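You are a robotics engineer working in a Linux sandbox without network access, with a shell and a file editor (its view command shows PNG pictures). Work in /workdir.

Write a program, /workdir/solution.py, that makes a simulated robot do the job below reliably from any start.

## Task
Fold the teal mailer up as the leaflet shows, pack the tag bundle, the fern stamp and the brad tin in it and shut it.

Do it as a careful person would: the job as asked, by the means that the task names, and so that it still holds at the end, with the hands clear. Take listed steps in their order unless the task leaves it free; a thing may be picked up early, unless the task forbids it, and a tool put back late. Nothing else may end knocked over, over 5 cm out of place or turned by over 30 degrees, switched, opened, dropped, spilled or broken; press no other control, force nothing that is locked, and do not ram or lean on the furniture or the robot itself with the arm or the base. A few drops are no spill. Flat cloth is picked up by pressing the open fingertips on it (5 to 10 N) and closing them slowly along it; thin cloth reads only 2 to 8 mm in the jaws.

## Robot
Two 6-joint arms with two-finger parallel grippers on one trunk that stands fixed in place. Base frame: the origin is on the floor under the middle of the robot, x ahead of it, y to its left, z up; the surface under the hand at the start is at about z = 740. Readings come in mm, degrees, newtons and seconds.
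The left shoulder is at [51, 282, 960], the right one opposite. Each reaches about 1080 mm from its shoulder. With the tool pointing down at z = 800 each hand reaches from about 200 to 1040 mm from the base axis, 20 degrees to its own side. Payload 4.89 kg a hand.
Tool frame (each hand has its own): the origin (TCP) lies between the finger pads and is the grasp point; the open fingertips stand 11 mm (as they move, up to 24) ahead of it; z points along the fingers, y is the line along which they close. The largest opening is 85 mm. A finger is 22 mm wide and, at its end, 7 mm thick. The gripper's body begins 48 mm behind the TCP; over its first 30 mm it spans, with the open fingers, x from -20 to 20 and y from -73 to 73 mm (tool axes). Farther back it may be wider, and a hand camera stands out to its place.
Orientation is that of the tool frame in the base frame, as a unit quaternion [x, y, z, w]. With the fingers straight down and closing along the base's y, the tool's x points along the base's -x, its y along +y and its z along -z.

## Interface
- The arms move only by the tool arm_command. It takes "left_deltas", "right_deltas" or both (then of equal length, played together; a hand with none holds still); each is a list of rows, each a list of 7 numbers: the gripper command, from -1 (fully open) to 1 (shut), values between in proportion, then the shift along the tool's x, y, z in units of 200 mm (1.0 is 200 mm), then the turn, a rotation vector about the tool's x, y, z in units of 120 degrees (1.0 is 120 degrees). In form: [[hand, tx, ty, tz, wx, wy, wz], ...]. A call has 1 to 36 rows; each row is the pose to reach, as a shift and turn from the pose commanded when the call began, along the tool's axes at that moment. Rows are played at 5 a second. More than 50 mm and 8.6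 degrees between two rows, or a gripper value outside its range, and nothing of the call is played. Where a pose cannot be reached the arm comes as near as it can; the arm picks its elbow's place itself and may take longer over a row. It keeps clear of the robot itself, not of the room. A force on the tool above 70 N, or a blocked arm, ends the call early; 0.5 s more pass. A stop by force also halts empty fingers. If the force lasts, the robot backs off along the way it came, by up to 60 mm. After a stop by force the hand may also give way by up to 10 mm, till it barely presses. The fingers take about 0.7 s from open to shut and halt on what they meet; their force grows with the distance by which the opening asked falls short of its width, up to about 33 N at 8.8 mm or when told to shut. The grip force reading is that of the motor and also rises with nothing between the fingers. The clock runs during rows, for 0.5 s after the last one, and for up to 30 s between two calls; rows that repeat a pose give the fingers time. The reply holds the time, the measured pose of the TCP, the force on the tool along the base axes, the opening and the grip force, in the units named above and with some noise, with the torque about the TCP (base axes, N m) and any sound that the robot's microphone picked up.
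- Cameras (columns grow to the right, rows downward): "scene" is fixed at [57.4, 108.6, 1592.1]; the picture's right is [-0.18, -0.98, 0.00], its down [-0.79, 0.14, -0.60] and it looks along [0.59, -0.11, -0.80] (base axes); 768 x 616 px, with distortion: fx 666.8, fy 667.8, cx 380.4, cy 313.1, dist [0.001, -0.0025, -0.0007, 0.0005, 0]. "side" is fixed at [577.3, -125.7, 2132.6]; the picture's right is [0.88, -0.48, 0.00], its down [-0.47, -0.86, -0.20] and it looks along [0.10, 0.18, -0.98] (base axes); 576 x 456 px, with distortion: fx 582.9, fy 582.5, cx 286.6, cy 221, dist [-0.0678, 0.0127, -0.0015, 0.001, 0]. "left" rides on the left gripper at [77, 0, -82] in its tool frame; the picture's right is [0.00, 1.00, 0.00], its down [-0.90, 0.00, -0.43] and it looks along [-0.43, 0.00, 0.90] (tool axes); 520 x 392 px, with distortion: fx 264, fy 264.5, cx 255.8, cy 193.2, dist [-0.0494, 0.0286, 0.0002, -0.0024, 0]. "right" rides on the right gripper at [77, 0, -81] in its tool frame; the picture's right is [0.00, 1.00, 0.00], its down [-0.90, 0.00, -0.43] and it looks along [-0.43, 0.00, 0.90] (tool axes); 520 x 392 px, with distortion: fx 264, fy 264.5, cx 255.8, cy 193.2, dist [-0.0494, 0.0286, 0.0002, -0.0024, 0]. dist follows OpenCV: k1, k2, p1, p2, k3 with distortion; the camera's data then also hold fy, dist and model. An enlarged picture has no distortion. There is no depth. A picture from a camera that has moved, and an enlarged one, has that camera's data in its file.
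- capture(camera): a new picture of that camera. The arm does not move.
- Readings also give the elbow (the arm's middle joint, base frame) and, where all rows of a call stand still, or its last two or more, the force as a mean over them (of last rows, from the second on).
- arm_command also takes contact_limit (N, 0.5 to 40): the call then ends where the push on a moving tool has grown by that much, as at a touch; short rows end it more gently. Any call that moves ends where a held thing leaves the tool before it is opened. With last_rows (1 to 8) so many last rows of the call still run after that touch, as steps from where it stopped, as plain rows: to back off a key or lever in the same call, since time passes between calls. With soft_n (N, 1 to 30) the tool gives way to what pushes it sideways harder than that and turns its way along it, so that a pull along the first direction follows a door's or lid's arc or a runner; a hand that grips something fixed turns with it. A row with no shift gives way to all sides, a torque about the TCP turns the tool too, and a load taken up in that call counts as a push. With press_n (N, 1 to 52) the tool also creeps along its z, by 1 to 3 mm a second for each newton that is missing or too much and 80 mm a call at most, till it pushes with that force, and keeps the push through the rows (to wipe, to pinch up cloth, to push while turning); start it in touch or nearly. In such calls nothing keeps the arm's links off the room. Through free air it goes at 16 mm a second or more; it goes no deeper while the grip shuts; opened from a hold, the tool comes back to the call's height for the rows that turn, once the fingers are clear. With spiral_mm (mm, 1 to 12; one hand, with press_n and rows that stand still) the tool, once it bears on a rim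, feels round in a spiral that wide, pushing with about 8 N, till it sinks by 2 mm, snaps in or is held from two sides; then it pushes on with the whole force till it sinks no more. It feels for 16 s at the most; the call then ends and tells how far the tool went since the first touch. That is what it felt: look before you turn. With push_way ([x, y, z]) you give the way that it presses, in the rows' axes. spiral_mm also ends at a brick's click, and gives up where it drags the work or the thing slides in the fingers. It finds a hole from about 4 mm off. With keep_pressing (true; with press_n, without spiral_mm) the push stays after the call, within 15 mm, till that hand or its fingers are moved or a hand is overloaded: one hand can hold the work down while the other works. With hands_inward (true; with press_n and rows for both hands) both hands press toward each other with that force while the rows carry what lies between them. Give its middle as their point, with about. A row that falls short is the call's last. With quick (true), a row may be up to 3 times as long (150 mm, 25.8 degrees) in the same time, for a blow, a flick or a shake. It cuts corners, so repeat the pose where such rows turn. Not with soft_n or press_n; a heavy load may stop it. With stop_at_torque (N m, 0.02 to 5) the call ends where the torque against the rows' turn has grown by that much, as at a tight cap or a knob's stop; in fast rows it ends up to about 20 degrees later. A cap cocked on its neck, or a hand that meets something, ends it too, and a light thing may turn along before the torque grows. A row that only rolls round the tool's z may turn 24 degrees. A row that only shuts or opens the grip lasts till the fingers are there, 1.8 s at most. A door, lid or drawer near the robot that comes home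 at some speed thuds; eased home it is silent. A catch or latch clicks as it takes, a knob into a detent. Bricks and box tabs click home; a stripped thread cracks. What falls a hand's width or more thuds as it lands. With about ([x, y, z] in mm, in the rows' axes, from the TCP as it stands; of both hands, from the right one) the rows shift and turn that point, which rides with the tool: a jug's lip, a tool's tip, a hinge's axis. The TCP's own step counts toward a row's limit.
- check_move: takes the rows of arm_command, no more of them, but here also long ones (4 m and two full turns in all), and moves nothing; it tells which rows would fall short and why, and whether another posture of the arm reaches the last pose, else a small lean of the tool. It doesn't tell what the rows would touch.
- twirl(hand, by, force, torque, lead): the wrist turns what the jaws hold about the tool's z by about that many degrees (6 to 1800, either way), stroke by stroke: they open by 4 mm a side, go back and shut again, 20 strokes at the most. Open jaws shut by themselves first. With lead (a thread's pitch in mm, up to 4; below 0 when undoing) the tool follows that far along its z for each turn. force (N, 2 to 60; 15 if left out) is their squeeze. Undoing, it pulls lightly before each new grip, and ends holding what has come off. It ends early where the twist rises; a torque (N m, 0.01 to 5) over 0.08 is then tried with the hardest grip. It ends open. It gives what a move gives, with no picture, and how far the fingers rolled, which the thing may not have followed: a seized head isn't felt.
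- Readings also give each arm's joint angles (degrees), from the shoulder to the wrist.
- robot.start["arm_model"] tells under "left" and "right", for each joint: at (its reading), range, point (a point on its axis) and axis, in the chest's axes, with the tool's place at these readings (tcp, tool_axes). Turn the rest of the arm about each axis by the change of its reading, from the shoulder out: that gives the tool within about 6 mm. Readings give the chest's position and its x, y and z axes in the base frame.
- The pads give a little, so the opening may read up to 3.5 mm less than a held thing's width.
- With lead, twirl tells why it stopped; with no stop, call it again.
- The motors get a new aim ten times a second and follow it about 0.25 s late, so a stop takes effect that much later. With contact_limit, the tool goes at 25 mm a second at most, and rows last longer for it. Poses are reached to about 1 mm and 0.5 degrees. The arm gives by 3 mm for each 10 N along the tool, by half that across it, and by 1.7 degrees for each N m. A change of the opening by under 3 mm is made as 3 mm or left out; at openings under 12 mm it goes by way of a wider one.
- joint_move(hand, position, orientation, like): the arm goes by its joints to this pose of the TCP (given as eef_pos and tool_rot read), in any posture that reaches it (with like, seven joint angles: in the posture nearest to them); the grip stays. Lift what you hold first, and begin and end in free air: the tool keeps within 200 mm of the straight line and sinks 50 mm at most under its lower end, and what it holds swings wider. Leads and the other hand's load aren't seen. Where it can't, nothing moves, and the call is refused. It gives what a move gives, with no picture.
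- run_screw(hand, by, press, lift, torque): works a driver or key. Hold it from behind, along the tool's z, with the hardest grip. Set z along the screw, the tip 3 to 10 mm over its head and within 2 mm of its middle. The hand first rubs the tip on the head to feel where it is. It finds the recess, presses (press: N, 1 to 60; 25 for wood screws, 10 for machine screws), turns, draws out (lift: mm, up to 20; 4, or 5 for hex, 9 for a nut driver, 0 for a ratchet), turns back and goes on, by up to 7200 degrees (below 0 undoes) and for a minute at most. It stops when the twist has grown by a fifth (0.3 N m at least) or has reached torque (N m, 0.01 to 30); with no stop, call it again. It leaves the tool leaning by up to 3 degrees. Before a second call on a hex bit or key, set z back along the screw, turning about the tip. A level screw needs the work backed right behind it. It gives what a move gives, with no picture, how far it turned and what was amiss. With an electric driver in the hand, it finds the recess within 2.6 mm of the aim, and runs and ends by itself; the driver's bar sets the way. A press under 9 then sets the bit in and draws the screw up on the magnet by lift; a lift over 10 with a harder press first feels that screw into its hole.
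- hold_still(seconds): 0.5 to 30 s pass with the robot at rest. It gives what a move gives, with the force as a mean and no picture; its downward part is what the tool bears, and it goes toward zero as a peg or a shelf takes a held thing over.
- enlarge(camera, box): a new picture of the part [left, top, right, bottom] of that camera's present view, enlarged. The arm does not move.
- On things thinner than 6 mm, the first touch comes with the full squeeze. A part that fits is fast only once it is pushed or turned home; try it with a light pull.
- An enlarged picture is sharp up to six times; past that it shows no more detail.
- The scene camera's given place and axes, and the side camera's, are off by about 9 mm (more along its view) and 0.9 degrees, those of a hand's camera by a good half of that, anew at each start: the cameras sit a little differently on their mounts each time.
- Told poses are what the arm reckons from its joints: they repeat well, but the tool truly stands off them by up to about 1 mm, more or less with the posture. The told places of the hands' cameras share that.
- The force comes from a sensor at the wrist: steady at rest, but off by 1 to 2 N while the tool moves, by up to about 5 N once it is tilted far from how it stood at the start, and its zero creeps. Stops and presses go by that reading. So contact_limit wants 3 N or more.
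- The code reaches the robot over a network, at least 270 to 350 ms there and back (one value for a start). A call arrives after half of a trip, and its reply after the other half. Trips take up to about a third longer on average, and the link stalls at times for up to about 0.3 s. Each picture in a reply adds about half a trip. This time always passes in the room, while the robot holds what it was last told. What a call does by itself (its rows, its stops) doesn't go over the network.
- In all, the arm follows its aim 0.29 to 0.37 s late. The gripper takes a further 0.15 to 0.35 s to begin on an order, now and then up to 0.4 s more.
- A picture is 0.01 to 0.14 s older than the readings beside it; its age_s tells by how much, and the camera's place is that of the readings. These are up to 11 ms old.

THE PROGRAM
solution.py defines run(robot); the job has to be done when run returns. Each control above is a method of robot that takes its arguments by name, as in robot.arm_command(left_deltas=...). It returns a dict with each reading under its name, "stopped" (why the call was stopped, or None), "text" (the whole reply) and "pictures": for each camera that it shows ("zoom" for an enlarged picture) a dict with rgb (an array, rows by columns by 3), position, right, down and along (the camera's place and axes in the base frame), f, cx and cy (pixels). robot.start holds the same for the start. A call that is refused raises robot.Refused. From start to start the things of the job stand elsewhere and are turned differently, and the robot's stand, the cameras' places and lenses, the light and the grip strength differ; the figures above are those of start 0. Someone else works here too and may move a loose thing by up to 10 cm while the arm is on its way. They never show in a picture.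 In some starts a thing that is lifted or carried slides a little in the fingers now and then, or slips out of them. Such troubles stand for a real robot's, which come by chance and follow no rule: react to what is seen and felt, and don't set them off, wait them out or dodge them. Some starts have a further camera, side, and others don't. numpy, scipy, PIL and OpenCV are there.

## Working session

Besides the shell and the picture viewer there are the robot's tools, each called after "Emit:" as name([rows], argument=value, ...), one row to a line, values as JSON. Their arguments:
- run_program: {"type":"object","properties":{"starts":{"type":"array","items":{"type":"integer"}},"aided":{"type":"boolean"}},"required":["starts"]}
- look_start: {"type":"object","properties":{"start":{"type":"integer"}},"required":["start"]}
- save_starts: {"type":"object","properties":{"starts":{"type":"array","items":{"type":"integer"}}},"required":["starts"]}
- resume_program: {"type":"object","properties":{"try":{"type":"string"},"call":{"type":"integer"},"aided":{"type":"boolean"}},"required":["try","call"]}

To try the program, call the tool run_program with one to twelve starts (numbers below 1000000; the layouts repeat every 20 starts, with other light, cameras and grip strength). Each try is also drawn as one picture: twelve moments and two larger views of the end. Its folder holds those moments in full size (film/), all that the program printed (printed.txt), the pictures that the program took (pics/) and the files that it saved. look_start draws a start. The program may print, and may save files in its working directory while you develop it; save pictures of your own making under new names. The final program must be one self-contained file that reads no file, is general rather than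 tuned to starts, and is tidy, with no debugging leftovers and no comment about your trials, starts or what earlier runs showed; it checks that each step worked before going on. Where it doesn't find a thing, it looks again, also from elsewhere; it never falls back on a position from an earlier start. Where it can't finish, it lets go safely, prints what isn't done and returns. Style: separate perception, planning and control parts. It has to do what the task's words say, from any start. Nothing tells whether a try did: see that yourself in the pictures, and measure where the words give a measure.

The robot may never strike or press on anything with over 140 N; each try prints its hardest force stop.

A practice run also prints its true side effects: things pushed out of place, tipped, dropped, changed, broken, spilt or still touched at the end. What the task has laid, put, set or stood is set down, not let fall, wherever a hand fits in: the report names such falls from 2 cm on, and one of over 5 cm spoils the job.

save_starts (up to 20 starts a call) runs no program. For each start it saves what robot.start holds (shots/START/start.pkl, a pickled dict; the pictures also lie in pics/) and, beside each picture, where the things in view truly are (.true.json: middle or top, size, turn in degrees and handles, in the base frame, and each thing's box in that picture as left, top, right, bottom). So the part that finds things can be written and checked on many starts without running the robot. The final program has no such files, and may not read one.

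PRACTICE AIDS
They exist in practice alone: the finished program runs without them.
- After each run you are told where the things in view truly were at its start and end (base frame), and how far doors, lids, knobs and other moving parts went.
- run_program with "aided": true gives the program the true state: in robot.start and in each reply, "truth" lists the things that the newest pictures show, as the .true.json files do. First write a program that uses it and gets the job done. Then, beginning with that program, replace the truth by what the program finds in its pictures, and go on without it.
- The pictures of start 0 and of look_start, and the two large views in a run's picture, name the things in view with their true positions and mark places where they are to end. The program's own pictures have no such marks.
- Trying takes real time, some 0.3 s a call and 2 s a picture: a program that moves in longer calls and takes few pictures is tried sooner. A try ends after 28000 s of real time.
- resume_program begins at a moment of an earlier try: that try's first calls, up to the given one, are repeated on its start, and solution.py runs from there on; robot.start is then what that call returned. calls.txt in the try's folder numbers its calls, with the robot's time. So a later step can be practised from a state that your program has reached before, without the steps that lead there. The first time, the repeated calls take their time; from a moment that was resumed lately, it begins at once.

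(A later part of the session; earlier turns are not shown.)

```bash
cd /workdir/dev; cat lib0.py steps0.py
```

```text
import numpy as np, json, pickle, cv2
from PIL import Image
from scipy.spatial.transform import Rotation as Rot

LOG=open('log.txt','w')
def log(*a):
    print(*a,file=LOG); LOG.flush()
np.set_printoptions(precision=1,suppress=True,linewidth=200)
def unit(v):
    v=np.asarray(v,float); return v/np.linalg.norm(v)
def rot(axis,deg): return Rot.from_rotvec(unit(axis)*np.radians(deg)).as_matrix()
def frame(z,y):
    z=unit(z); y=np.asarray(y,float); y=unit(y-z*(y@z)); return np.column_stack([np.cross(y,z),y,z])
def gcmd(mm): return float(np.clip(1-2*mm/85.0,-1,1))
class Pose:
    def __init__(s,p,R,g): s.p=np.array(p,float); s.R=np.array(R,float); s.g=g
    def but(s,p=None,R=None,g=None): return Pose(s.p if p is None else p, s.R if R is None else R, s.g if g is None else g)
    def moved(s,d): return s.but(p=s.p+np.asarray(d,float))
def between(a,b,t):
    rv=Rot.from_matrix(a.R.T@b.R).as_rotvec()
    return Pose(a.p+(b.p-a.p)*t,a.R@Rot.from_rotvec(rv*t).as_matrix(),b.g)
def nsteps(a,b,mm,deg):
    ang=np.degrees(Rot.from_matrix(a.R.T@b.R).magnitude())
    return max(1,int(np.ceil(max(np.linalg.norm(b.p-a.p)/mm,ang/deg)-1e-9)))
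class Bot:
    def __init__(s,robot,grips=None):
        s.r=robot; s.last=robot.start; s.cmd={}; s.n=0
        for h in ('left','right'):
            s.cmd[h]=s.meas(h)
            if grips and h in grips: s.cmd[h].g=grips[h]
    def meas(s,h):
        o=s.last[h+'_opening']
        return Pose(s.last[h+'_eef_pos'],Rot.from_quat(s.last[h+'_tool_rot']).as_matrix(),85 if o>83 else (0 if o<4 else o))
    def force(s,h): return np.array(s.last[h+'_contact_force'])
    def rows(s,h,ps):
        c=s.cmd[h]
        return [[gcmd(q.g)]+list(c.R.T@(q.p-c.p)/200)+list(np.degrees(Rot.from_matrix(c.R.T@q.R).as_rotvec())/120) for q in ps]
    def play(s,paths,**kw):
        n=max(len(p) for p in paths.values())
        paths={h:p+[p[-1]]*(n-len(p)) for h,p in paths.items()}
        for i in range(0,n,36):
            args={h+'_deltas':[[float(x) for x in r] for r in s.rows(h,p[i:i+36])] for h,p in paths.items()}
            r=s.r.arm_command(**args,**kw); s.last=r; s.n+=1
            for h,p in paths.items():
                q=p[i:i+36][-1]
                s.cmd[h]=q if not (r['stopped'] or 'press_n' in kw or 'soft_n' in kw) else s.meas(h).but(g=q.g)
            if r['stopped']:
                log('STOP',r['stopped']); break
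        return r
    def go(s,left=None,right=None,mm=40,deg=8,**kw):
        w={h:(p if isinstance(p,list) else [p]) for h,p in (('left',left),('right',right)) if p is not None}
        n=max(len(p) for p in w.values())
        w={h:[s.cmd[h]]+p+[p[-1]]*(n-len(p)) for h,p in w.items()}
        out={h:[] for h in w}
        for i in range(n):
            k=max(nsteps(p[i],p[i+1],mm,deg) for p in w.values())
            for h,p in w.items(): out[h]+=[between(p[i],p[i+1],(j+1)/k) for j in range(k)]
        return s.play(out,**kw)
    def shot(s,cam,name,box=None):
        r=s.r.capture(camera=cam) if box is None else s.r.enlarge(camera=cam,box=[int(x) for x in box])
        p=r['pictures'][cam if box is None else 'zoom']
        if name:
            Image.fromarray(p['rgb']).save(name+'.png'); pickle.dump(p,open(name+'.pkl','wb'))
        s.lastshot=r
        return p
def things(r):
    t=r.get('truth',[])
    if isinstance(t,dict): t=t['things']
    return {x['name']:x for x in t}
SHORT={'front wall':'F','back wall':'B','lid':'lid','tuck flap':'tuck','left front ear':'eLF','right front ear':'eRF','left back ear':'eLB','right back ear':'eRB','left outer wall':'oL','right outer wall':'oR','left wall top':'tL','right wall top':'tR','left inner wall':'iL','right inner wall':'iR','left lid wing':'wL','right lid wing':'wR'}
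def angles(r):
    T=things(r); return {v:T['teal mailer '+k]['now'] for k,v in SHORT.items() if 'teal mailer '+k in T}
class Box:
    def __init__(s,c,yaw,z=740.):
        s.c=np.array([c[0],c[1],z],float); s.B=rot([0,0,1],yaw); s.yaw=yaw
    def tip(s,p,z=(0,0,-1),y=(0,1,0),g=0,off=(0,0,24)):
        R=s.B@frame(z,y); return Pose(s.c+s.B@np.asarray(p,float)-R@np.asarray(off,float),R,g)
    def loc(s,q,off=(0,0,24)): return s.B.T@(q.p+q.R@np.asarray(off,float)-s.c)
    def vec(s,v): return s.B@np.asarray(v,float)
def truebox(r):
    T=things(r); m=T['teal mailer']; return Box(m['centre'],m['yaw'])
def state(b,X,tag):
    r=b.last; T=things(r); m=T.get('teal mailer')
    ms='' if m is None else f"box {X.B.T@(np.array(m['centre'])-X.c)} yaw {m['yaw']-X.yaw:.0f} tilt {m['tilt']}"
    snd=[l for l in r['text'].split('\n') if 'sound' in l or 'hear' in l or 'click' in l or 'short' in l]
    log(f"{tag} t={r['time_s']} L{X.loc(b.meas('left'))} F{X.B.T@b.force('left')} R{X.loc(b.meas('right'))} F{X.B.T@b.force('right')} {ms}",' '.join(f'{k}={v:.0f}' for k,v in angles(r).items() if abs(v)>0.5),*snd)
def lean(deg,az):
    """tool z for a hand whose body leans deg from upright toward azimuth az (box frame)"""
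    a=np.radians(az); d=np.radians(deg); return -np.array([np.sin(d)*np.cos(a),np.sin(d)*np.sin(a),np.cos(d)])
def tipz(w):
    """how far the fingertips stand ahead of the TCP at opening w"""
    return 24.0-(57.2-np.sqrt(57.2**2-((w-10.0)/2)**2))*13.0/14.0
def lim(j): return min((j-QLO).min(),(QHI-j).min(),j[4]-12,168-j[4]) if j is not None else -99
def score(h,path,other=None):
    s=60; prev=None
    for q in path:
        j,S=spheres(h,q)
        if j is None or (prev is not None and abs(j[5]-prev[5])>150): return -99
        s=min(s,lim(j)*3); prev=j
        if other is not None: s=min(s,min(gap(S,o) for o in other))
    return s
def oth(h): return 'left' if h=='right' else 'right'
def travel(b,h,q,X,z=170):
    c=b.cmd[h]; up=lambda p:p.moved([0,0,max(0,X.c[2]+z-p.p[2])])
    b.go(**{h:[up(c)]}); b.go(**{h:transit(h,b.cmd[h],up(q))+[q]},mm=45)
def park(b,h):
    s=1 if h=='left' else -1
    c=b.cmd[h]; b.go(**{h:[c.moved([0,0,max(0,1000-c.p[2])])]})
    b.go(**{h:transit(h,b.cmd[h],Pose([480,s*420,1080],frame([0,0,-1],[0,1,0]),85))},mm=45)
def holdpose(X,u,v,az,l,sign,z,w=60):
    a=np.radians(az); return X.tip([u,v,z],lean(l,az),sign*np.array([-np.sin(a),np.cos(a),0]),w,(0,0,tipz(w)))
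def press(b,h,n=28):
    c=b.cmd[h]; b.go(**{h:[c]*6},press_n=n,keep_pressing=True,push_way=[float(x) for x in c.R.T@[0,0,-1]])
def release(b,h,d=30):
    c=b.cmd[h]
    for i in range(2):
        if not b.go(**{h:[c.moved([0,0,6]),c.moved([0,0,d])]})['stopped']: break
    b.cmd[h]=b.meas(h).but(g=c.g)
def hold(b,X,h,spots,work,states=()):
    wh=oth(h); best=None
    W=[[spheres(wh,q)[1] for q in p] if score(wh,p)>5 else None for p in work]
    for i,w in enumerate(W):
        if w is None: continue
        for (u,v,az,l) in spots:
            for sg in (1,-1):
                q=holdpose(X,u,v,az,l,sg,3+11*np.sin(np.radians(l))); s=min(score(h,[q],w),score(wh,work[i]))
                if s>0: s=min([s]+[20+3*cardgap(X,a,spheres(h,q)[1]) for a in states])
                if best is None or s>best[0]+1: best=(s,i,(u,v,az,l,sg))
    log('hold',h,best)
    travel(b,h,holdpose(X,*best[2],3+11*np.sin(np.radians(best[2][3]))+3),X); press(b,h)
    return best[1]
def pick(b,h,paths):
    o=[spheres(oth(h),b.cmd[oth(h)])[1]]; s=[score(h,p,o) for p in paths]; log('pick',h,np.array(s)); return int(np.argmax(s))
class Flap:
    def __init__(s,X,h,o,L,sign=1):
        s.X=X; s.h=np.array([h[0],h[1],0.]); s.o=np.array([o[0],o[1],0.]); s.L=L; s.sign=sign
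        s.az=np.degrees(np.arctan2(s.o[1],s.o[0]))
    def pose(s,r,z,l=3.5,g=85,finger=1):
        return s.X.tip(s.h+s.o*r+[0,0,z],lean(l,s.az),-s.o*s.sign,g,(0,-finger*s.sign*g/2,tipz(g)))
    def where(s,q):
        p=s.X.loc(q,(0,-s.sign*42.5,11))-s.h; return np.array([p@s.o,p[2]])
    def force(s,f):
        f=s.X.B.T@f; return np.array([f@s.o,f[2]])
    def push(s,a,l=25,d=12):
        t=np.radians(a); L=np.radians(l); e=np.array([np.cos(t),np.sin(t)]); n=np.array([np.sin(t),-np.cos(t)])*1.5+[0,1.5]
        p=s.L*e+n-d*np.array([np.sin(L),np.cos(L)]) if a<90-l else (s.L-d)*e+n
        return s.pose(p[0],max(p[1],4.5),l,30)
    def sweep(s,a1): return [s.push(a) for a in np.arange(15,a1,5)]+[s.push(a1)]
    def plan(s,a1): return [s.pose(s.L+7,0),s.pose(s.L*.7,s.L*.7)]+s.sweep(a1)[::4]+[s.push(a1)]
def st(b,X,tag):
    r=b.last; m=things(r).get('teal mailer')
    ms='' if m is None else f"box {X.B.T@(np.array(m['centre'])-X.c)} {m['yaw']-X.yaw:.0f} {m['tilt']}"
    snd=[l for l in r['text'].split('\n') if 'sound' in l or 'hear' in l or 'click' in l or 'short' in l]
    log(f"{tag} #{b.n} t={r['time_s']} L{X.B.T@b.force('left')} R{X.B.T@b.force('right')} {ms}",' '.join(f'{k}={v:.0f}' for k,v in angles(r).items() if abs(v)>0.5),*snd)
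def edge_lift(b,h,F,push=8,top=42,soft=90):
    L=F.L; X=F.X
    b.go(**{h:[F.pose(L+7,6)]*2}); f0=F.force(b.force(h))
    z=-3.
    b.go(**{h:[F.pose(L+7,1),F.pose(L+7,z),F.pose(L+7,z)]}); 
    zt=F.where(b.meas(h))[1]; f=F.force(b.force(h))-f0
    z+=(f[1]-4.5)/2.5
    r=L-push/4
    b.go(**{h:[F.pose(L+7,z),F.pose(L+4,z),F.pose(L+1,z),F.pose(L-1,z),F.pose(r,z),F.pose(r,z),F.pose(r,zt-.5),F.pose(r,zt-.5)]})
    tr=f'zt={zt:.1f}'
    for i in range(4):
        f=F.force(b.force(h))-f0; tr+=f' in{r:.1f}{f}'
        if f[0]>push-1.5: break
        r-=min(3,(push-f[0])/2.5); b.go(**{h:[F.pose(r,z),F.pose(r,z),F.pose(r,zt-.5),F.pose(r,zt-.5)]})
    t0=0; ok=True
    for a in (4,9,16,24,33,42):
        if a>top: break
        t=np.radians(a)
        b.go(**{h:[F.pose(r*np.cos(x),zt+r*np.sin(x)) for x in np.linspace(t0,t,3)]}); t0=t
        f=F.force(b.force(h))-f0; fr=f[0]*np.cos(t)+f[1]*np.sin(t)
        tr+=f' {a}:{r:.1f}{f}'
        if f[0]<1.0: ok=False; break
        if a<soft: r-=np.clip((push-fr)/3,-1,2)
    log(tr); st(b,X,'lifted')
    hh=r*np.sin(t0); b.go(**{h:[F.pose(L+10,hh),F.pose(L+12,6,25,30)]})
    return ok
def crease(b,h,F,a1,dwell=0,push=8):
    travel(b,h,F.pose(F.L+7,10),F.X)
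    for i in range(3):
        if edge_lift(b,h,F,push): break
    st(b,F.X,' rest')
    b.go(**{h:F.sweep(a1)}); st(b,F.X,' over')
    if dwell: b.last=b.r.hold_still(seconds=dwell); b.n+=1; st(b,F.X,' dwelt')
    b.go(**{h:[F.push(a) for a in np.arange(a1,65,-8)]+[F.pose(F.L*.6+8,F.L+15,25,30)]}); st(b,F.X,' free')

def earpose(X,su,sign,a,w,th=88,r=36,s=30):
    """fork on the front ear of side su: wall at th, ear at a, tips s above the wall's hinge"""
    t=np.radians(th); up=np.array([0,-np.cos(t),np.sin(t)]); n=np.array([0,np.sin(t),np.cos(t)])
    a=np.radians(a); e=np.array([su,0,0])*np.cos(a)+n*np.sin(a)
    return X.tip(np.array([su*85,-51.5,1.5])+up*s+e*r,-up,sign*np.cross(up,e),w,(0,0,tipz(w)))
def front_ear(b,X,h,su,a1=150,dwell=15):
    i=pick(b,h,[[earpose(X,su,s,a,7) for a in range(0,151,25)] for s in (1,-1)]); P=lambda a,w,**k:earpose(X,su,(1,-1)[i],a,w,**k)
    travel(b,h,P(0,40,s=80),X); b.go(**{h:[P(0,40)]}); b.go(**{h:[P(0,6)]*4}); st(b,X,f'fork {b.last[h+"_opening"]}')
    a0=0
    for a in (30,60,90,120,135,a1):
        b.go(**{h:[P(x,6) for x in np.linspace(a0,a,5)]}); a0=a; st(b,X,f' ear {a} {b.last[h+"_opening"]}')
    if dwell: b.last=b.r.hold_still(seconds=dwell); b.n+=1; st(b,X,' dwelt')
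    b.go(**{h:[P(x,6) for x in np.linspace(a1,88,9)]}); b.go(**{h:[P(88,30)]*2+[P(88,30,s=90)]}); st(b,X,' ear free')
def backpose(X,su,th,gam,al,out,w,back=0):
    """pinch on the standing back ear: wall at th, hand axis gam from the wall's normal, tips at (al,out) on the ear"""
    t=np.radians(th); g=np.radians(gam); a=np.array([0,np.cos(t),np.sin(t)]); n=np.array([0,-np.sin(t),np.cos(t)])
    d=np.cos(g)*n+np.sin(g)*a
    return X.tip(np.array([su*85,51.5,1.5])+a*al+n*out+d*back,-d,(1,0,0)*np.array([-1,1,1])*-1*BACKY,w,(0,0,24))
BACKY=-1
def back_up(b,X,h,su):
    P=lambda th,w,back=0:backpose(X,su,th,40,25,14,w,back)
    log('cam dir',X.B.T@P(0,0).R[:,0]); pick(b,h,[[P(t,0) for t in (0,35,70)]])
    travel(b,h,P(0,35,60),X); b.go(**{h:[P(0,35)]}); b.go(**{h:[P(0,0)]*4}); st(b,X,f'pinch {b.last[h+"_opening"]}')
    b.go(**{h:[P(t,0) for t in range(0,71,5)]}); st(b,X,' up')
    b.go(**{h:[P(t,0) for t in range(70,33,-6)]}); b.go(**{h:[P(34,35)]*4}); st(b,X,' free')
    Q=lambda th,w,back=0:backpose(X,su,th,72,3,27,w,back)
    pick(b,h,[[Q(t,0) for t in (34,60,87)]])
    b.go(**{h:[P(34,35,15),Q(34,35,15),Q(34,35)]}); b.go(**{h:[Q(34,0)]*4}); st(b,X,f'pinch {b.last[h+"_opening"]}')
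    b.go(**{h:[Q(t,0) for t in np.linspace(34,87,12)]}); st(b,X,' up')
    press(b,h,20); st(b,X,' pressed')
class Side(Flap):
    def __init__(s,X,su,v,sign): Flap.__init__(s,X,(su*158.6,v),(su,0),68.8,sign); s.su=su
    def point(s,t1,be,ds,nn=1.5):
        """point ds along the inner wall on its outer face, in (r,z) from the flap's hinge mark"""
        e=lambda a:np.array([np.cos(np.radians(a)),np.sin(np.radians(a))])
        return np.array([-70.4,1.5])+67*e(t1)+6.9*e(t1+be/2)+ds*e(t1+be)+nn*e(t1+be-90)
    def raise_(s,t1,l=25,d=14):
        be=.5*t1
        p=s.point(t1,be,65.3)-d*np.array([np.sin(np.radians(l)),np.cos(np.radians(l))]) if t1+be<90-l else s.point(t1,be,65.3-d)
        return s.pose(p[0],max(p[1],4.5),l,30)
def side_up(b,h,F,top=80):
    X=F.X; travel(b,h,F.pose(F.L+7,10),X); b.shot(h,None); b.n+=1
    for i in range(3):
        if edge_lift(b,h,F,4.5,42,12): break
    st(b,X,' rest')
    t0=6
    for t in (20,40,60,top):
        b.go(**{h:[F.raise_(x) for x in np.linspace(t0,t,6)]}); t0=t; st(b,X,f' raise {t}')
    b.go(**{h:[F.raise_(x) for x in np.linspace(top,25,9)]}); st(b,X,' free')

def spots(us,vs,azs,ls=(15,25,35)): return [(u,v,az,l) for u in us for v in vs for az in azs for l in ls]
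def camfront(Fs): return [f for f in Fs if (f.X.B.T@f.pose(0,0).R[:,0])[1]<0][0]
def see(b,cam,name=None): b.shot(cam,name); b.n+=1
def finebox(b):
    """box pose from several truth entries"""
    see(b,'side'); T=things(b.last); A=[];B=[]
    ref={'teal mailer':(0,0),'teal mailer front wall':(0,-51.5),'teal mailer back wall':(0,51.5),'teal mailer left outer wall':(-88.2,0),'teal mailer right outer wall':(88.2,0)}
    for k,p in ref.items():
        if k in T: A.append(p); B.append(T[k].get('pivot',T[k]['centre'])[:2])
    ax=[np.degrees(np.arctan2(T[k]['axis'][1],T[k]['axis'][0]))+d for k,d in (('teal mailer back wall',0),('teal mailer front wall',180),('teal mailer left outer wall',-90),('teal mailer right outer wall',90)) if k in T]
    y0=T['teal mailer']['yaw'] if 'teal mailer' in T else ax[0]
    yaw=y0+np.mean([(a-y0+180)%360-180 for a in ax+[y0]])
    R=rot([0,0,1],yaw)[:2,:2]; c=(np.array(B)-np.array(A)@R.T).mean(0); log('box',c,round(yaw,2),len(A)); return Box(c,yaw)
```

```bash
cd /workdir/dev; cat steps1.py steps2.py steps3.py; for e in e16 e19 e20 e21 e22 e23 e24 e25; do echo "#### $e"; cat $e.py; done
```

```text
def back_up(b,X,h,su):
    for gam,al,out,t0,t1 in ((25,28,12,0,53),(46,16,18,21,75),(60,7,27,32,87)):
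        P=lambda th,w,back=0:backpose(X,su,th,gam,al,out,w,back)
        pick(b,h,[[P(t,0) for t in (t0,t1)]])
        if t0==0: travel(b,h,P(0,35,60),X)
        else: b.go(**{h:[P(t0,35,12)]})
        b.go(**{h:[P(t0,35)]}); b.go(**{h:[P(t0,0)]*4}); st(b,X,f'pinch {b.last[h+"_opening"]}')
        b.go(**{h:[P(t,0) for t in np.linspace(t0,t1,12)]}); st(b,X,' up')
        if t1<87:
            tr=21 if t0==0 else 32
            b.go(**{h:[P(t,0) for t in np.linspace(t1,tr,7)]}); b.go(**{h:[P(tr,35)]*4+[P(tr,35,12)]}); st(b,X,' free')
    press(b,h,20); st(b,X,' pressed')
def rollpose(X,su,u,z,w,l=0,v=-10):
    """inner fingertip's pad corner at (u,z); the hand leans l outward; camera to the front"""
    zz=lean(l,0 if su>0 else 180)
    for s in (1,-1):
        if frame(zz,[s,0,0])[1,0]<0: break
    return X.tip([su*u,v,z],zz,[s,0,0],w,(0,-s*su*w/2,tipz(w)))
def edge_lift(b,h,F,push=8,top=42,soft=90):
    L=F.L; X=F.X
    b.go(**{h:[F.pose(L+6,7)]*3}); f0=F.force(b.force(h))
    z=-3.
    b.go(**{h:[F.pose(L+6,1),F.pose(L+6,z),F.pose(L+6,z)]}); 
    zt=F.where(b.meas(h))[1]; f=F.force(b.force(h))-f0
    z+=(f[1]-4.5)/2.5
    r=L-push/4
    b.go(**{h:[F.pose(L+6,z),F.pose(L+4,z),F.pose(L+1,z),F.pose(L-1,z),F.pose(r,z),F.pose(r,z),F.pose(r,zt-.5),F.pose(r,zt-.5)]})
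    tr=f'zt={zt:.1f}'
    for i in range(4):
        f=F.force(b.force(h))-f0; tr+=f' in{r:.1f}{f}'
        if f[0]>push-1.5: break
        r-=min(3,(push-f[0])/2.5); b.go(**{h:[F.pose(r,z),F.pose(r,z),F.pose(r,zt-.5),F.pose(r,zt-.5)]})
    t0=0; ok=True
    for a in (4,9,16,24,33,42):
        if a>top: break
        t=np.radians(a)
        b.go(**{h:[F.pose(r*np.cos(x),zt+r*np.sin(x)) for x in np.linspace(t0,t,3)]}); t0=t
        f=F.force(b.force(h))-f0; fr=f[0]*np.cos(t)+f[1]*np.sin(t)
        tr+=f' {a}:{r:.1f}{f}'
        if f[0]<1.0: ok=a>(24 if L>60 else 33); break
        if a<soft: r-=np.clip((push-fr)/3,-1,2)
    log(tr); st(b,X,'lifted')
    hh=r*np.sin(t0); b.go(**{h:[F.pose(L+10,hh),F.pose(L+12,6,25,30)]})
    return ok
def crease(b,h,F,a1,dwell=0,push=8):
    travel(b,h,F.pose(F.L+6,12),F.X)
    edge_lift(b,h,F,push,33 if F.L>60 else 42)
    st(b,F.X,' rest')
    b.go(**{h:F.sweep(a1)}); st(b,F.X,' over')
    if dwell: b.last=b.r.hold_still(seconds=dwell); b.n+=1; st(b,F.X,' dwelt')
    b.go(**{h:[F.push(a) for a in np.arange(a1,65,-8)]+[F.pose(F.L*.6+8,F.L+15,25,30)]}); st(b,F.X,' free')
def drag(b,h,X,Y,u=0,v=60,n=12):
    P=lambda B,z:holdpose(B,u,v,90,0,sg,z,80)
    sg=1; s1=score(h,[P(X,3),P(Y,3)]); sg=-1; s2=score(h,[P(X,3),P(Y,3)]); sg=1 if s1>s2 else -1
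    travel(b,h,P(X,7),X); b.go(**{h:[P(X,1.5)]*3}); st(b,X,'touch')
    b.go(**{h:[P(X,-1)]*3}); st(b,X,'touch')
    b.go(**{h:[P(Y,-1)]*2},mm=6,deg=2); st(b,Y,'dragged'); release(b,h)
def snd(b): return [l for l in b.last['text'].split('\n') if not l.startswith(('left_','right_','time','chest'))]
def roll(b,X,h,su):
    P=lambda u,z,w=85:rollpose(X,su,u,z,w)
    c=b.cmd[h]; b.go(**{h:[c.moved(X.vec([25*su,0,0])),c.moved(X.vec([25*su,0,60]))]})
    b.go(**{h:[P(235,110),P(225,72)]}); see(b,h); st(b,X,'start')
    for u,z,w in ((167,92,85),(132,108,85),(92,108,85),(69,100,85),(57,85,85),(49,72,85),(45,58,85),(45,54,50),(47,44,46),(55,30,38),(62,16,31),(66,16,26),(83,16,0)):
        b.go(**{h:[P(u,z,w)]*(2 if w else 4)},mm=8)
        if z in(108,72,54) : see(b,h)
        st(b,X,f'{u},{z},{w} o={b.last[h+"_opening"]}')
    log(snd(b))
def seat(b,X,h,su):
    P=lambda u,z,w=85:rollpose(X,su,u,z,w)
    b.go(**{h:[P(70,16,30)]*3+[P(70,85,30),P(83,85,0),P(83,85,0),P(83,76,0)]}); st(b,X,'above')
    for z in (70,68,66,64):
        b.go(**{h:[P(83,z,0)]*2}); st(b,X,f'seat {z}'); log(snd(b))
    b.go(**{h:[P(83,85,0)]}); st(b,X,'free')
def seat(b,X,h,su):
    P=lambda u,z,w=85:rollpose(X,su,u,z,w)
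    b.go(**{h:[P(70,16,30)]*3+[P(70,85,30),P(83,85,0),P(83,85,0),P(83,76,0)]}); st(b,X,'above')
    for z in (69,66):
        b.go(**{h:[P(83,z,0)]*2}); st(b,X,f'seat {z}')
    b.go(**{h:[P(83,85,0)]}); st(b,X,'free')
def side_up(b,h,F,top=80):
    X=F.X; travel(b,h,F.pose(F.L+6,10),X); see(b,h)
    edge_lift(b,h,F,4.5,42,12)
    st(b,X,' rest')
    b.go(**{h:[F.raise_(x) for x in np.linspace(6,top,20)]}); st(b,X,f' raise')
    b.go(**{h:[F.raise_(x) for x in np.linspace(top,25,9)]}); st(b,X,' free')
def anchor(b,X,h,su,v=-20):
    P=lambda u,z,w:rollpose(X,su,u,z,w,0,v)
    travel(b,h,P(70,90,30),X,260); b.go(**{h:[P(70,22,30)]}); b.go(**{h:[P(84.7,22,0)]*4}); st(b,X,'anchor')
def unanchor(b,X,h,su,v=-20):
    P=lambda u,z,w:rollpose(X,su,u,z,w,0,v)
    b.go(**{h:[P(70,22,30)]*4}); b.go(**{h:[P(70,100,30),P(170,110,30)]})
def wingpose(X,su,w,g,a=50,r=40):
    t=np.radians(w); e=np.array([su*np.cos(t),-np.sin(t),0]); z=np.array([0,0,-1.])
    return X.tip(np.array([su*77,51.5,68.5+a])+r*e,z,np.cross(z,e),g,(0,0,tipz(g)))
def sqpose(X,su,sg,u,y,back,a=52,al=45):
    g=max(0,y+back); z=lean(al,0 if su>0 else 180)
    return X.tip([su*u,51.5+(back-y)/2,68.5+a],z,[0,sg,0],g,(0,0,tipz(g)))
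def wing(b,X,h,su):
    P=lambda w,g,**k:wingpose(X,su,w,g,**k)
    pick(b,h,[[P(w,6) for w in (0,50,100)]])
    travel(b,h,P(0,35,a=100,r=55),X,260); see(b,h); b.go(**{h:[P(0,35,r=50),P(0,35)]}); b.go(**{h:[P(0,6)]*4}); st(b,X,'fork')
    for w0,w1 in ((0,50),(50,90),(90,105)):
        b.go(**{h:[P(w,6) for w in np.linspace(w0,w1,7)]}); st(b,X,f' w{w1}')
    b.go(**{h:[P(w,6) for w in np.linspace(105,54,8)]}); b.go(**{h:[P(54,30)]*3+[P(54,30,r=80,a=70)]}); st(b,X,' free')
    i=pick(b,h,[[sqpose(X,su,s,u,34,5) for u in (160,50)] for s in (1,-1)]); Q=lambda u,y,k:sqpose(X,su,(1,-1)[i],u,y,k)
    log('cam',X.B.T@Q(0,0,0).R[:,0])
    b.go(**{h:transit(h,b.cmd[h],Q(175,34,8))}); see(b,h)
    for u,y,k in ((120,34,6),(85,34,5),(62,34,4),(56,22,3),(52,12,2),(50,0,0)):
        b.go(**{h:[Q(u,y,k)]*(2 if y else 4)},mm=8); st(b,X,f' sq{u},{y} o={b.last[h+"_opening"]}')
    b.go(**{h:[Q(52,34,6)]*4+[Q(120,34,6)]},mm=15); b.go(**{h:[Q(170,34,6)]}); st(b,X,' free')
def wing(b,X,h,su):
    P=lambda w,g,**k:wingpose(X,su,w,g,**k)
    w0=angles(b.last).get('wR' if su>0 else 'wL',0)
    pick(b,h,[[P(w,6) for w in (0,50,100)]])
    travel(b,h,P(w0,35,a=100,r=75),X,300); see(b,h); b.go(**{h:[P(w0,35,r=60),P(w0,35)]}); b.go(**{h:[P(w0,6)]*4}); st(b,X,'fork')
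    b.go(**{h:[P(w,6) for w in np.linspace(w0,105,20)]}); st(b,X,f' w105')
    b.go(**{h:[P(w,6) for w in np.linspace(105,54,8)]}); b.go(**{h:[P(54,30)]*3+[P(54,30,r=85,a=60),P(30,30,r=130,a=70)]}); st(b,X,' free')
    i=pick(b,h,[[sqpose(X,su,s,u,34,5) for u in (160,50)] for s in (1,-1)]); Q=lambda u,y,k:sqpose(X,su,(1,-1)[i],u,y,k)
    log('cam',X.B.T@Q(0,0,0).R[:,0])
    b.go(**{h:transit(h,b.cmd[h],Q(195,34,8))}); see(b,h); st(b,X,' there')
    for u,y,k in ((120,30,6),(85,32,5),(62,34,4),(56,22,3),(52,12,2),(50,0,0)):
        b.go(**{h:[Q(u,y,k)]*(2 if y else 4)},mm=8); st(b,X,f' sq{u},{y} o={b.last[h+"_opening"]}')
    b.go(**{h:[Q(52,34,6)]*4+[Q(120,34,6)]},mm=15); b.go(**{h:[Q(170,34,6)]}); st(b,X,' free')
def ev(a): a=np.radians(a); return np.array([0,-np.sin(a),np.cos(a)])
HINGE=np.array([0,51.5,68.5])
def tuckpose(X,sg,ph,ta,w,d=28,u=0):
    return X.tip(HINGE+[u,0,0]+99.8*ev(ph)+d*ev(ph+ta),-ev(ph+ta),sg*ev(ph+ta+90),w,(0,0,tipz(w)))
def tuck(b,X,h,u,top=90):
    i=pick(b,h,[[tuckpose(X,s,0,t,6,u=u) for t in (0,30,60,top)] for s in (1,-1)]); P=lambda *a,**k:tuckpose(X,(1,-1)[i],*a,u=u,**k)
    log('cam',X.B.T@P(0,0,0).R[:,0])
    travel(b,h,P(0,0,40,d=85),X,330); see(b,h); b.go(**{h:[P(0,0,40)]}); b.go(**{h:[P(0,0,6)]*4}); st(b,X,'fork')
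    for t0,t1 in ((0,45),(45,top)):
        b.go(**{h:[P(0,t,6) for t in np.linspace(t0,t1,8)]}); st(b,X,f' t{t1}')
    r=.58*(top-16)
    b.go(**{h:[P(0,t,6) for t in np.linspace(top,r,8)]}); b.go(**{h:[P(0,r,30)]*3+[P(0,r,30,d=90)]}); st(b,X,' free')
def frontpose(X,sg,u,z,w,v=-51.5,l=10):
    return X.tip([u,v,z],lean(l,-90),[0,sg,0],w,(0,0,tipz(w)))
def toppose(X,su,sg,z,l=25,v=-20):
    return X.tip([su*92,v,z],lean(l,0 if su>0 else 180),[0,sg,0],0)
def closepose(X,sg,ph,ta,u=0,d0=54,lift=0):
    n=ph+ta-90; lam=np.clip(.4*n,0,28)
    up=ev(lam); fw=ev(lam+90)
    d,side=(d0,1) if n<lam else (d0-14,-1)
    c=HINGE+[u,0,0]+99.8*ev(ph)+d*ev(ph+ta)+(1.5+lift)*ev(n)
    return X.tip(c-side*7*fw,-up,sg*fw,0)
def vpose(X,sg,ph,ta,u=0,d=42,a=45,lift=0):
    T=HINGE+[u,0,0]+99.8*ev(ph); n=ph+ta-90
    B=T+d*ev(ph+ta)+1.5*ev(n); A=T-a*ev(ph)+1.5*ev(ph-90)
    w=np.linalg.norm(A-B); lam=np.degrees(np.arctan2((A-B)[2],(A-B)[1]))
    if lam<-20: lam=-20; w=72
    B=B+ev(n)*(lift+7*max(0,np.sin(np.radians(lam-n))))
    return X.tip(B,-ev(lam),sg*ev(lam+90),w,(0,sg*w/2,tipz(w)))
def apose(X,sg,ph,a,lam,w=85,u=0,lift=0):
    A=HINGE+[u,0,0]+(99.8-a)*ev(ph)+(1.5+lift)*ev(ph-90)
    return X.tip(A,-ev(lam),sg*ev(lam+90),w,(0,-sg*w/2,tipz(w)))
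def vpose(X,sg,ph,ta,u=0,d=42,a=45,lift=0):
    T=HINGE+[u,0,0]+99.8*ev(ph); n=ph+ta-90
    B=T+d*ev(ph+ta)+1.5*ev(n); A=T-a*ev(ph)+1.5*ev(ph-90)
    w=np.linalg.norm(A-B); lam=np.degrees(np.arctan2((A-B)[2],(A-B)[1]))
    if lam<0:
        lam=0; a=(T[2]-B[2])/np.cos(np.radians(ph))
        w=(T-a*ev(ph)+1.5*ev(ph-90)-B)[1] if a>5 else 70
    B=B+ev(n)*(lift+7*max(0,np.sin(np.radians(lam-n))))
    return X.tip(B,-ev(lam),sg*ev(lam+90),w,(0,sg*w/2,tipz(w)))
#### e16
def run(robot):
    b=Bot(robot); park(b,'left'); park(b,'right'); X=finebox(b)
    drag(b,'left',X,Box(X.c+X.vec([-40,35,0]),X.yaw-8)); X=finebox(b)
    Fs=[Flap(X,(45,-51.5),(0,-1),67,s) for s in (1,-1)]
    i=hold(b,X,'left',spots((-50,-40,-30),(36,),(90,110,130,150)),[f.plan(150) for f in Fs],[{'F':145}])
    crease(b,'right',Fs[i],150,25)
    front_ear(b,X,'right',1)
    release(b,'left'); X=finebox(b); A={'F':87,'eRF':85}
    Fs=[Flap(X,(85,80),(1,0),47,s) for s in (1,-1)]
    i=hold(b,X,'left',spots((-50,-30,-10),(30,45,60),(120,150,180)),[f.plan(168) for f in Fs],[A])
    crease(b,'right',Fs[i],168)
    release(b,'left'); park(b,'left'); X=finebox(b); A['eRB']=88
    Fs=[Flap(X,(-85,80),(-1,0),47,s) for s in (1,-1)]
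    i=hold(b,X,'right',spots((30,10,-10),(10,30,45),(-30,0,30,60,90)),[f.plan(168) for f in Fs],[A])
    crease(b,'left',Fs[i],168)
    front_ear(b,X,'left',-1)
    release(b,'right'); X=finebox(b); A.update(eLB=88,eLF=85)
    hold(b,X,'right',[(135,0,0,20),(135,0,0,10)],[[backpose(X,-1,t,25,28,12,0) for t in (0,53)]+[backpose(X,-1,87,63,7,27,0)]],[A,dict(A,B=88),dict(A,B=50)])
    back_up(b,X,'left',-1)
    release(b,'right'); st(b,X,'anchor only'); X=finebox(b)
    side_up(b,'right',camfront([Side(X,1,-5,s) for s in (1,-1)]))
    b.shot('scene','c'); b.shot('side','d')
#### e19
def run(robot):
    b=Bot(robot,{'right':0,'left':0}); X=Box((582,136),-46.2); h='right'; su=1
    P=lambda u,z,w=85:rollpose(X,su,u,z,w)
    b.cmd[h]=P(80,34,0)
    b.go(right=[P(80,37,0)]*3); st(b,X,f'lift o={b.last["right_opening"]}')
    for u,z,w in ((58,34,36),(56,16,38),(66,16,26),(80,16,0),(83,16,0),(83,19,0),(83,22,0)):
        b.go(right=[P(u,z,w)]*3,mm=8)
        st(b,X,f'{u},{z},{w} o={b.last["right_opening"]}')
    b.shot('right','c')
    b.go(right=[P(65,22,40)]*3+[P(65,100,40)]); st(b,X,'free'); b.shot('right','d')
#### e20
def run(robot):
    b=Bot(robot,{'right':0,'left':0}); X=Box((581.5,137),-46.8); h='right'; su=1
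    log(robot.start['text']); see(b,'right')
    seat(b,X,h,su); b.shot('right','c')
#### e21
def run(robot):
    b=Bot(robot,{'right':0,'left':0}); X=Box((581.8,137),-46.8)
    P=lambda u,z,w=85:rollpose(X,1,u,z,w)
    b.go(right=[P(83,85,0),P(70,85,30),P(70,85,30),P(70,85,30),P(70,22,30)]); b.go(right=[P(84.7,22,0)]*4); st(b,X,'anchor')
    c=b.cmd['left']; b.go(left=[c.but(g=25)]*4); b.cmd['left']=c=b.meas('left').but(g=25); b.go(left=[c.moved(-c.R[:,2]*90)]); st(b,X,'left off')
    side_up(b,'left',camfront([Side(X,-1,-5,s) for s in (1,-1)]))
    roll(b,X,'left',-1); seat(b,X,'left',-1)
    park(b,'left'); b.go(right=[P(70,22,30)]*3+[P(70,100,30)]); park(b,'right'); see(b,'side'); st(b,X,'end')
    b.shot('scene','c')
#### e22
def run(robot):
    b=Bot(robot); X=Box((581.3,137),-46.9)
    anchor(b,X,'left',-1); wing(b,X,'right',1); unanchor(b,X,'left',-1)
    b.shot('scene','c')
    P=lambda u,z,w:rollpose(X,1,u,z,w,0,-35)
    anchor(b,X,'right',1,-38); wing(b,X,'left',-1)
    b.shot('scene','d')
#### e23
def run(robot):
    b=Bot(robot,{'right':0}); X=Box((579.3,135.9),-46.9)
    anchor(b,X,'left',-1,-38) if False else None
    P=lambda u,z,w:rollpose(X,1,u,z,w,0,-38)
    b.go(right=[P(70,22,30)]*4); b.go(right=[P(70,100,30),P(170,110,30)]); park(b,'right'); park(b,'left')
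    X=finebox(b); st(b,X,'now')
    P=lambda u,z,w:rollpose(X,-1,u,z,w,0,-38)
    travel(b,'left',P(70,100,30).moved(X.vec([0,-30,0])),X,300); b.go(left=[P(70,90,30),P(70,22,30)]); b.go(left=[P(84.7,22,0)]*4); st(b,X,'anchor')
    wing(b,X,'right',1)
    tuck(b,X,'right',30)
    b.shot('scene','c'); b.shot('side','d')
#### e24
def run(robot):
    b=Bot(robot); X=Box((581.5,137),-47.5)
    P=lambda u,z,w,v=-38:rollpose(X,-1,u,z,w,0,v)
    c=b.cmd['right']; b.go(right=[c.moved([-120,-120,0])]); b.go(right=transit('right',b.cmd['right'],Pose([480,-420,1080],frame([0,0,-1],[0,1,0]),85)))
    b.go(left=[P(200,150,30,-90)]); X=finebox(b); st(b,X,'now')
    a=toppose(X,-1,1,68); b.go(left=transit('left',b.cmd['left'],a.moved(X.vec([-60,0,60])))); b.go(left=[a.moved([0,0,8])]); press(b,'left',15); st(b,X,'anchor'); log(X.loc(b.meas('left')))
    h='right'; P=lambda *a,**k:tuckpose(X,1,*a,u=20,**k); top=90
    b.go(right=transit(h,b.cmd[h],P(0,0,40,d=95))); see(b,h); st(b,X,'above'); ph=angles(b.last).get('lid',0)
    b.go(**{h:[P(ph,0,40)]}); b.go(**{h:[P(ph,0,6)]*4}); st(b,X,'fork')
    for t0,t1 in ((0,45),(45,top)):
        b.go(**{h:[P(0,t,6) for t in np.linspace(t0,t1,8)]}); st(b,X,f' t{t1}')
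    r=.58*(top-16)
    b.go(**{h:[P(0,t,6) for t in np.linspace(top,r,8)]}); b.go(**{h:[P(0,r,30)]*3+[P(0,r,30,d=90)]}); see(b,h); st(b,X,' free')
    b.shot('scene','c'); b.shot('side','d')
#### e25
def run(robot):
    b=Bot(robot,{'left':0}); X=Box((589,137.3),-43.6); h='right'
    P=lambda ph,ta,lift=0:vpose(X,1,ph,ta,15,d=37-max(0,ph-45)*.25,lift=lift)
    c=b.cmd[h]; b.go(right=[c.moved([0,0,30]).but(g=72)]); b.go(right=[P(4,35,20).moved(X.vec([0,-90,25])),P(4,35,20).moved([0,0,10]),P(4,35,8)]); see(b,h); st(b,X,'above')
    for ph,ta in ((4,35),(20,48),(28,62),(35,75),(38,90),(42,105),(47,115),(54,116),(61,115),(67,112)):
        b.go(right=[P(ph,ta)]*2,mm=6,deg=4); st(b,X,f'{ph},{ta} o={b.last["right_opening"]} {b.cmd[h].g:.1f} {X.B.T@(b.meas(h).p-b.cmd[h].p)}')
    b.shot('scene','d'); b.shot(h,'e')
    Q=lambda ph,a,lam,w=85,lift=0:apose(X,1,ph,a,lam,w,15,lift)
    for ph,a,lam,w in ((68,45,15,58),(69,45,10,72),(70,45,5,85),(74,40,0,85),(80,35,0,85),(85,30,0,85),(89,25,0,85),(92,25,0,85),(94,25,0,85)):
        b.go(right=[Q(ph,a,lam,w)]*2,mm=5); st(b,X,f'lid {ph} {X.B.T@(b.meas(h).p-b.cmd[h].p)}')
    b.go(right=[Q(90,25,0,85,40)],mm=5); st(b,X,'off'); b.last=b.r.hold_still(seconds=10); st(b,X,'later'); b.shot('scene','g')
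```

```bash
cd /workdir; ls tmp pics runs | head -120; ls runs/042*; cat dev/kin0.py dev/model0.py; cat shots/0/pics/000_scene.true.json | head -c 5000
```

```text
pics:

runs:
002_start7
003_start7
004_start13
005_start13
006_start0
007_start0
008_start0
009_start0
010_start0
011_start0
012_start0
013_start0
014_start0
015_start0
016_start0
017_start0
018_start0
019_start0
020_start0
021_start0
022_start0
023_start17
024_start16
025_start16
026_start16
027_start13
028_start13
029_start13
030_start13
031_start13
032_start13
033_start13
034_start13
035_start13
036_start13
037_start13
038_start13
039_start13
040_start13
041_start13
042_start16

tmp:
g.png
leaf.png
log.txt
o.png
sheet0.png
sheet12.png
sheet18.png
sheet6.png
sides0.png
sides1.png
t.py
t1.py
t2.py
t3.py
t4.py
calls.txt
film
film.png
log.txt
pics
printed.txt
solution.py
MIRROR=np.diag([1.,-1,1]); UP=np.array([0,0,1.])
QLO=np.array([-170,-95,2,-66,-170,-175.]); QHI=np.array([170,112,164,273,170,175.])
def ik(h,p,R):
    if h=='left': p=MIRROR@p; R=MIRROR@R@MIRROR
    z=R[:,2]; W=p-242*z-np.array([60,-420,960.]); rho=np.hypot(W[0],W[1])
    if rho<140: return None
    q1=np.arctan2(W[1],W[0])-np.arcsin(134/rho); e=np.array([np.cos(q1),np.sin(q1),0]); n=np.array([-e[1],e[0],0])
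    q5=np.arccos(np.clip(z@n,-1,1)); phi=np.arctan2(-z@e,-z[2]); d=e*np.cos(phi)-UP*np.sin(phi)
    a,c=(W-100*d)@e,(W-100*d)[2]; c3=(a*a+c*c-425**2-392**2)/(2*425*392)
    if abs(c3)>1: return None
    q3=np.arccos(c3); q2=np.arctan2(a,c)-np.arctan2(392*np.sin(q3),425+392*c3)
    q6=np.arctan2(np.cross(-d,R[:,0])@z,-d@R[:,0])
    return np.degrees([q1,q2,q3,q2+q3-phi,q5,q6])
def fk(h,q):
    q1,q2,q3,q4,q5,q6=np.radians(q); e=np.array([np.cos(q1),np.sin(q1),0]); n=np.array([-e[1],e[0],0]); B=np.array([60,-420,960.])
    E=B+425*(np.sin(q2)*e+np.cos(q2)*UP); W1=E+392*(np.sin(q2+q3)*e+np.cos(q2+q3)*UP); phi=q2+q3-q4
    d=e*np.cos(phi)-UP*np.sin(phi); m=-(UP*np.cos(phi)+e*np.sin(phi)); z=n*np.cos(q5)+m*np.sin(q5)
    W2=W1+134*n; W=W2+100*d; x=-d*np.cos(q6)+np.cross(z,-d)*np.sin(q6); R=np.column_stack([x,np.cross(z,x),z]); p=W+242*z
    caps=[(B+138*n,E+138*n,58,6),(E+150*n,E,58,3),(E+7*n,W1+7*n,42,8),(W1-15*n,W2,42,4),(W2-20*d,W,42,4),(W-20*z,W+100*z,42,4)]
    S=np.vstack([np.column_stack([np.linspace(a,b,k),np.full(k,r)]) for a,b,r,k in caps])
    if h=='left': p=MIRROR@p; R=MIRROR@R@MIRROR; S[:,1]*=-1
    return p,R,S
def handspheres(w):
    t=tipz(w); k=w/85; L=[]
    for s in (1,-1):
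        L+=[(0,s*(w/2+5),t-8,11),(0,s*(w/2+6),t-26,12),(0,s*(w/2+20),t-48,16),(0,s*(42+21*k),-45-12*k,17),(0,s*(55+8*k),-65-20*k,17),(0,s*22,-75,24)]
    L+=[(0,0,-120,42),(78,0,-97,25),(52,0,-114,13),(-44,0,-104,25)]
    return np.array(L,float)
def spheres(h,q):
    j=ik(h,q.p,q.R)
    if j is None: return None,None
    H=handspheres(q.g); H[:,:3]=H[:,:3]@q.R.T+q.p
    return j,np.vstack([fk(h,j)[2],H])
def gap(A,B):
    return (np.linalg.norm(A[:,None,:3]-B[None,:,:3],axis=2)-A[:,None,3]-B[None,:,3]).min()
def transit(h,a,b,lift=0):
    """joint-space path from pose a to pose b"""
    qa,qb=ik(h,a.p,a.R),ik(h,b.p,b.R); n=int(np.ceil(np.abs(qb-qa).max()/5))+1
    return [Pose(*fk(h,qa+(qb-qa)*t)[:2],b.g) for t in np.linspace(0,1,n+1)[1:]]
def _panels():
    P={'base':(None,None,None,[(-88.2,-51.5),(88.2,-51.5),(88.2,51.5),(-88.2,51.5)]),
       'F':('base',(0,-51.5),(0,-1),[(-85,-51.5),(-85,-118.4),(85,-118.4),(85,-51.5)]),
       'B':('base',(0,51.5),(0,1),[(85,51.5),(85,118.5),(-85,118.5),(-85,51.5)]),
       'lid':('B',(0,118.5),(0,1),[(77,118.5),(77,218.3),(-77,218.3),(-77,118.5)]),
       'tuck':('lid',(0,218.3),(0,1),[(71.5,218.3),(71.5,256),(65,271.5),(49.5,278),(-49.5,278),(-65,271.5),(-71.5,256),(-71.5,218.3)])}
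    for n,s in (('L',-1),('R',1)):
        m=lambda pts,t=1:[(s*u,t*v) for u,v in pts]
        ear=[(85,55.2),(131.5,55.2),(131.5,101),(108,115.5),(85,116)]
        P['e'+n+'F']=('F',(s*85,-85),(s,0),m(ear,-1)); P['e'+n+'B']=('B',(s*85,85),(s,0),m(ear))
        P['w'+n]=('lid',(s*77,165),(s,0),m([(77,122),(85,122),(112,138),(134,164),(134,191),(77,211)]))
        P['o'+n]=('base',(s*88.2,0),(s,0),m([(88.2,-52.9),(155.2,-52.9),(155.2,52.9),(88.2,52.9)]))
        P['t'+n]=('o'+n,(s*155.2,0),(s,0),m([(155.2,-50),(162.1,-50),(162.1,50),(155.2,50)]))
        P['i'+n]=('t'+n,(s*162.1,0),(s,0),m([(162.1,-48.9),(227.4,-46),(227.4,46),(162.1,48.9)]))
    return P
PANELS=_panels()
def frames(X,ang):
    T={}
    for n,(par,h,o,_) in PANELS.items():
        if par is None: T[n]=(X.B,X.c+[0,0,1.5]); continue
        R0,p0=T[par]; R=rot(np.cross([o[0],o[1],0],[0,0,1]),ang.get(n,0)); h=np.array([h[0],h[1],0.])
        T[n]=(R0@R,p0+R0@(h-R@h))
    return T
def cardgap(X,ang,S,skip=()):
    best=1e9
    for n,(R,p) in frames(X,ang).items():
        if n in skip or (abs(R[2,2]-1)<1e-4 and abs(p[2]-X.c[2])<3): continue
        poly=np.array(PANELS[n][3]); L=(S[:,:3]-p)@R
        d=np.maximum(0,np.maximum(poly.min(0)-L[:,:2],L[:,:2]-poly.max(0)))
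        best=min(best,(np.sqrt((d*d).sum(1)+L[:,2]**2)-S[:,3]-1.5).min())
    return best
{"time_s": 0.0, "things": [{"name": "teal mailer", "centre": [528.0, 232.0, 741.0], "size": [176.0, 103.0, 3.0], "yaw": -49.0, "tilt": 0, "foot_top_z": [740.0, 743.0], "box": [161, 362, 304, 492]}, {"name": "tag bundle", "centre": [777.0, -167.0, 748.0], "size": [90.0, 44.0, 16.0], "yaw": -110.0, "tilt": 0, "foot_top_z": [740.0, 756.0], "box": [437, 239, 492, 271]}, {"name": "teal mailer inside", "top": [531.0, 234.0, 743.0], "size": [132.0, 76.0], "yaw": -49.0}, {"name": "fern stamp", "centre": [681.0, -19.0, 748.0], "size": [46.0, 32.0, 17.0], "yaw": -99.0, "tilt": 0, "foot_top_z": [740.0, 757.0], "box": [374, 300, 404, 321]}, {"name": "brad tin", "centre": [754.0, -53.0, 748.0], "size": [44.0, 44.0, 16.0], "yaw": -142.0, "tilt": 0, "foot_top_z": [740.0, 756.0], "box": [387, 261, 414, 287]}, {"name": "teal mailer back wall", "centre": [592.0, 287.0, 741.0], "moves": "turns", "axis": [0.65, -0.76, 0.0], "pivot": [567.0, 265.0, 741.0], "now": -0.0, "shut_open": [90.0, 0.0], "box": [131, 340, 251, 444]}, {"name": "teal mailer right back ear", "centre": [661.0, 205.0, 741.0], "handles": [[669.0, 189.0, 741.0]], "moves": "turns", "axis": [-0.76, -0.65, 0.0], "pivot": [648.0, 223.0, 741.0], "now": 0.0, "shut_open": [90.0, 0.0], "box": [222, 327, 271, 362]}, {"name": "teal mailer left back ear", "centre": [521.0, 368.0, 741.0], "handles": [[507.0, 378.0, 741.0]], "moves": "turns", "axis": [0.76, 0.65, 0.0], "pivot": [538.0, 352.0, 741.0], "now": 0.0, "shut_open": [90.0, 0.0], "box": [113, 417, 161, 466]}, {"name": "teal mailer front wall", "centre": [464.0, 177.0, 741.0], "moves": "turns", "axis": [-0.65, 0.76, 0.0], "pivot": [489.0, 198.0, 741.0], "now": 0.0, "shut_open": [90.0, 0.0], "box":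 [213, 402, 337, 522]}, {"name": "teal mailer right outer wall", "centre": [607.0, 139.0, 741.0], "moves": "turns", "axis": [-0.76, -0.65, 0.0], "pivot": [585.0, 165.0, 741.0], "now": -0.0, "shut_open": [90.0, 0.0], "box": [254, 334, 335, 401]}, {"name": "teal mailer left outer wall", "centre": [448.0, 324.0, 741.0], "moves": "turns", "axis": [0.76, 0.65, 0.0], "pivot": [470.0, 299.0, 741.0], "now": -0.0, "shut_open": [90.0, 0.0], "box": [120, 446, 211, 531]}, {"name": "teal mailer lid", "centre": [656.0, 342.0, 741.0], "moves": "turns", "axis": [0.65, -0.76, 0.0], "pivot": [618.0, 309.0, 741.0], "now": -0.0, "shut_open": [90.0, 0.0], "box": [93, 310, 217, 412]}, {"name": "teal mailer right front ear", "centre": [534.0, 96.0, 741.0], "handles": [[548.0, 86.0, 741.0]], "moves": "turns", "axis": [-0.76, -0.65, 0.0], "pivot": [518.0, 112.0, 741.0], "now": -0.0, "shut_open": [90.0, 0.0], "box": [304, 383, 349, 428]}, {"name": "teal mailer right wall top", "centre": [631.0, 111.0, 741.0], "moves": "turns", "axis": [-0.76, -0.65, 0.0], "pivot": [629.0, 114.0, 741.0], "now": -0.0, "shut_open": [90.0, 0.0], "box": [286, 333, 336, 370]}, {"name": "teal mailer left front ear", "centre": [394.0, 259.0, 741.0], "handles": [[386.0, 274.0, 741.0]], "moves": "turns", "axis": [0.76, 0.65, 0.0], "pivot": [407.0, 240.0, 741.0], "now": -0.0, "shut_open": [90.0, 0.0], "box": [189, 491, 247, 541]}, {"name": "teal mailer right lid wing", "centre": [721.0, 264.0, 741.0], "handles": [[745.0, 251.0, 741.0]], "moves": "turns", "axis": [-0.76, -0.65, 0.0], "pivot": [705.0, 282.0, 741.0], "now": 0.0, "shut_open": [90.0, 0.0], "box": [178, 297, 227, 342]}]}
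```

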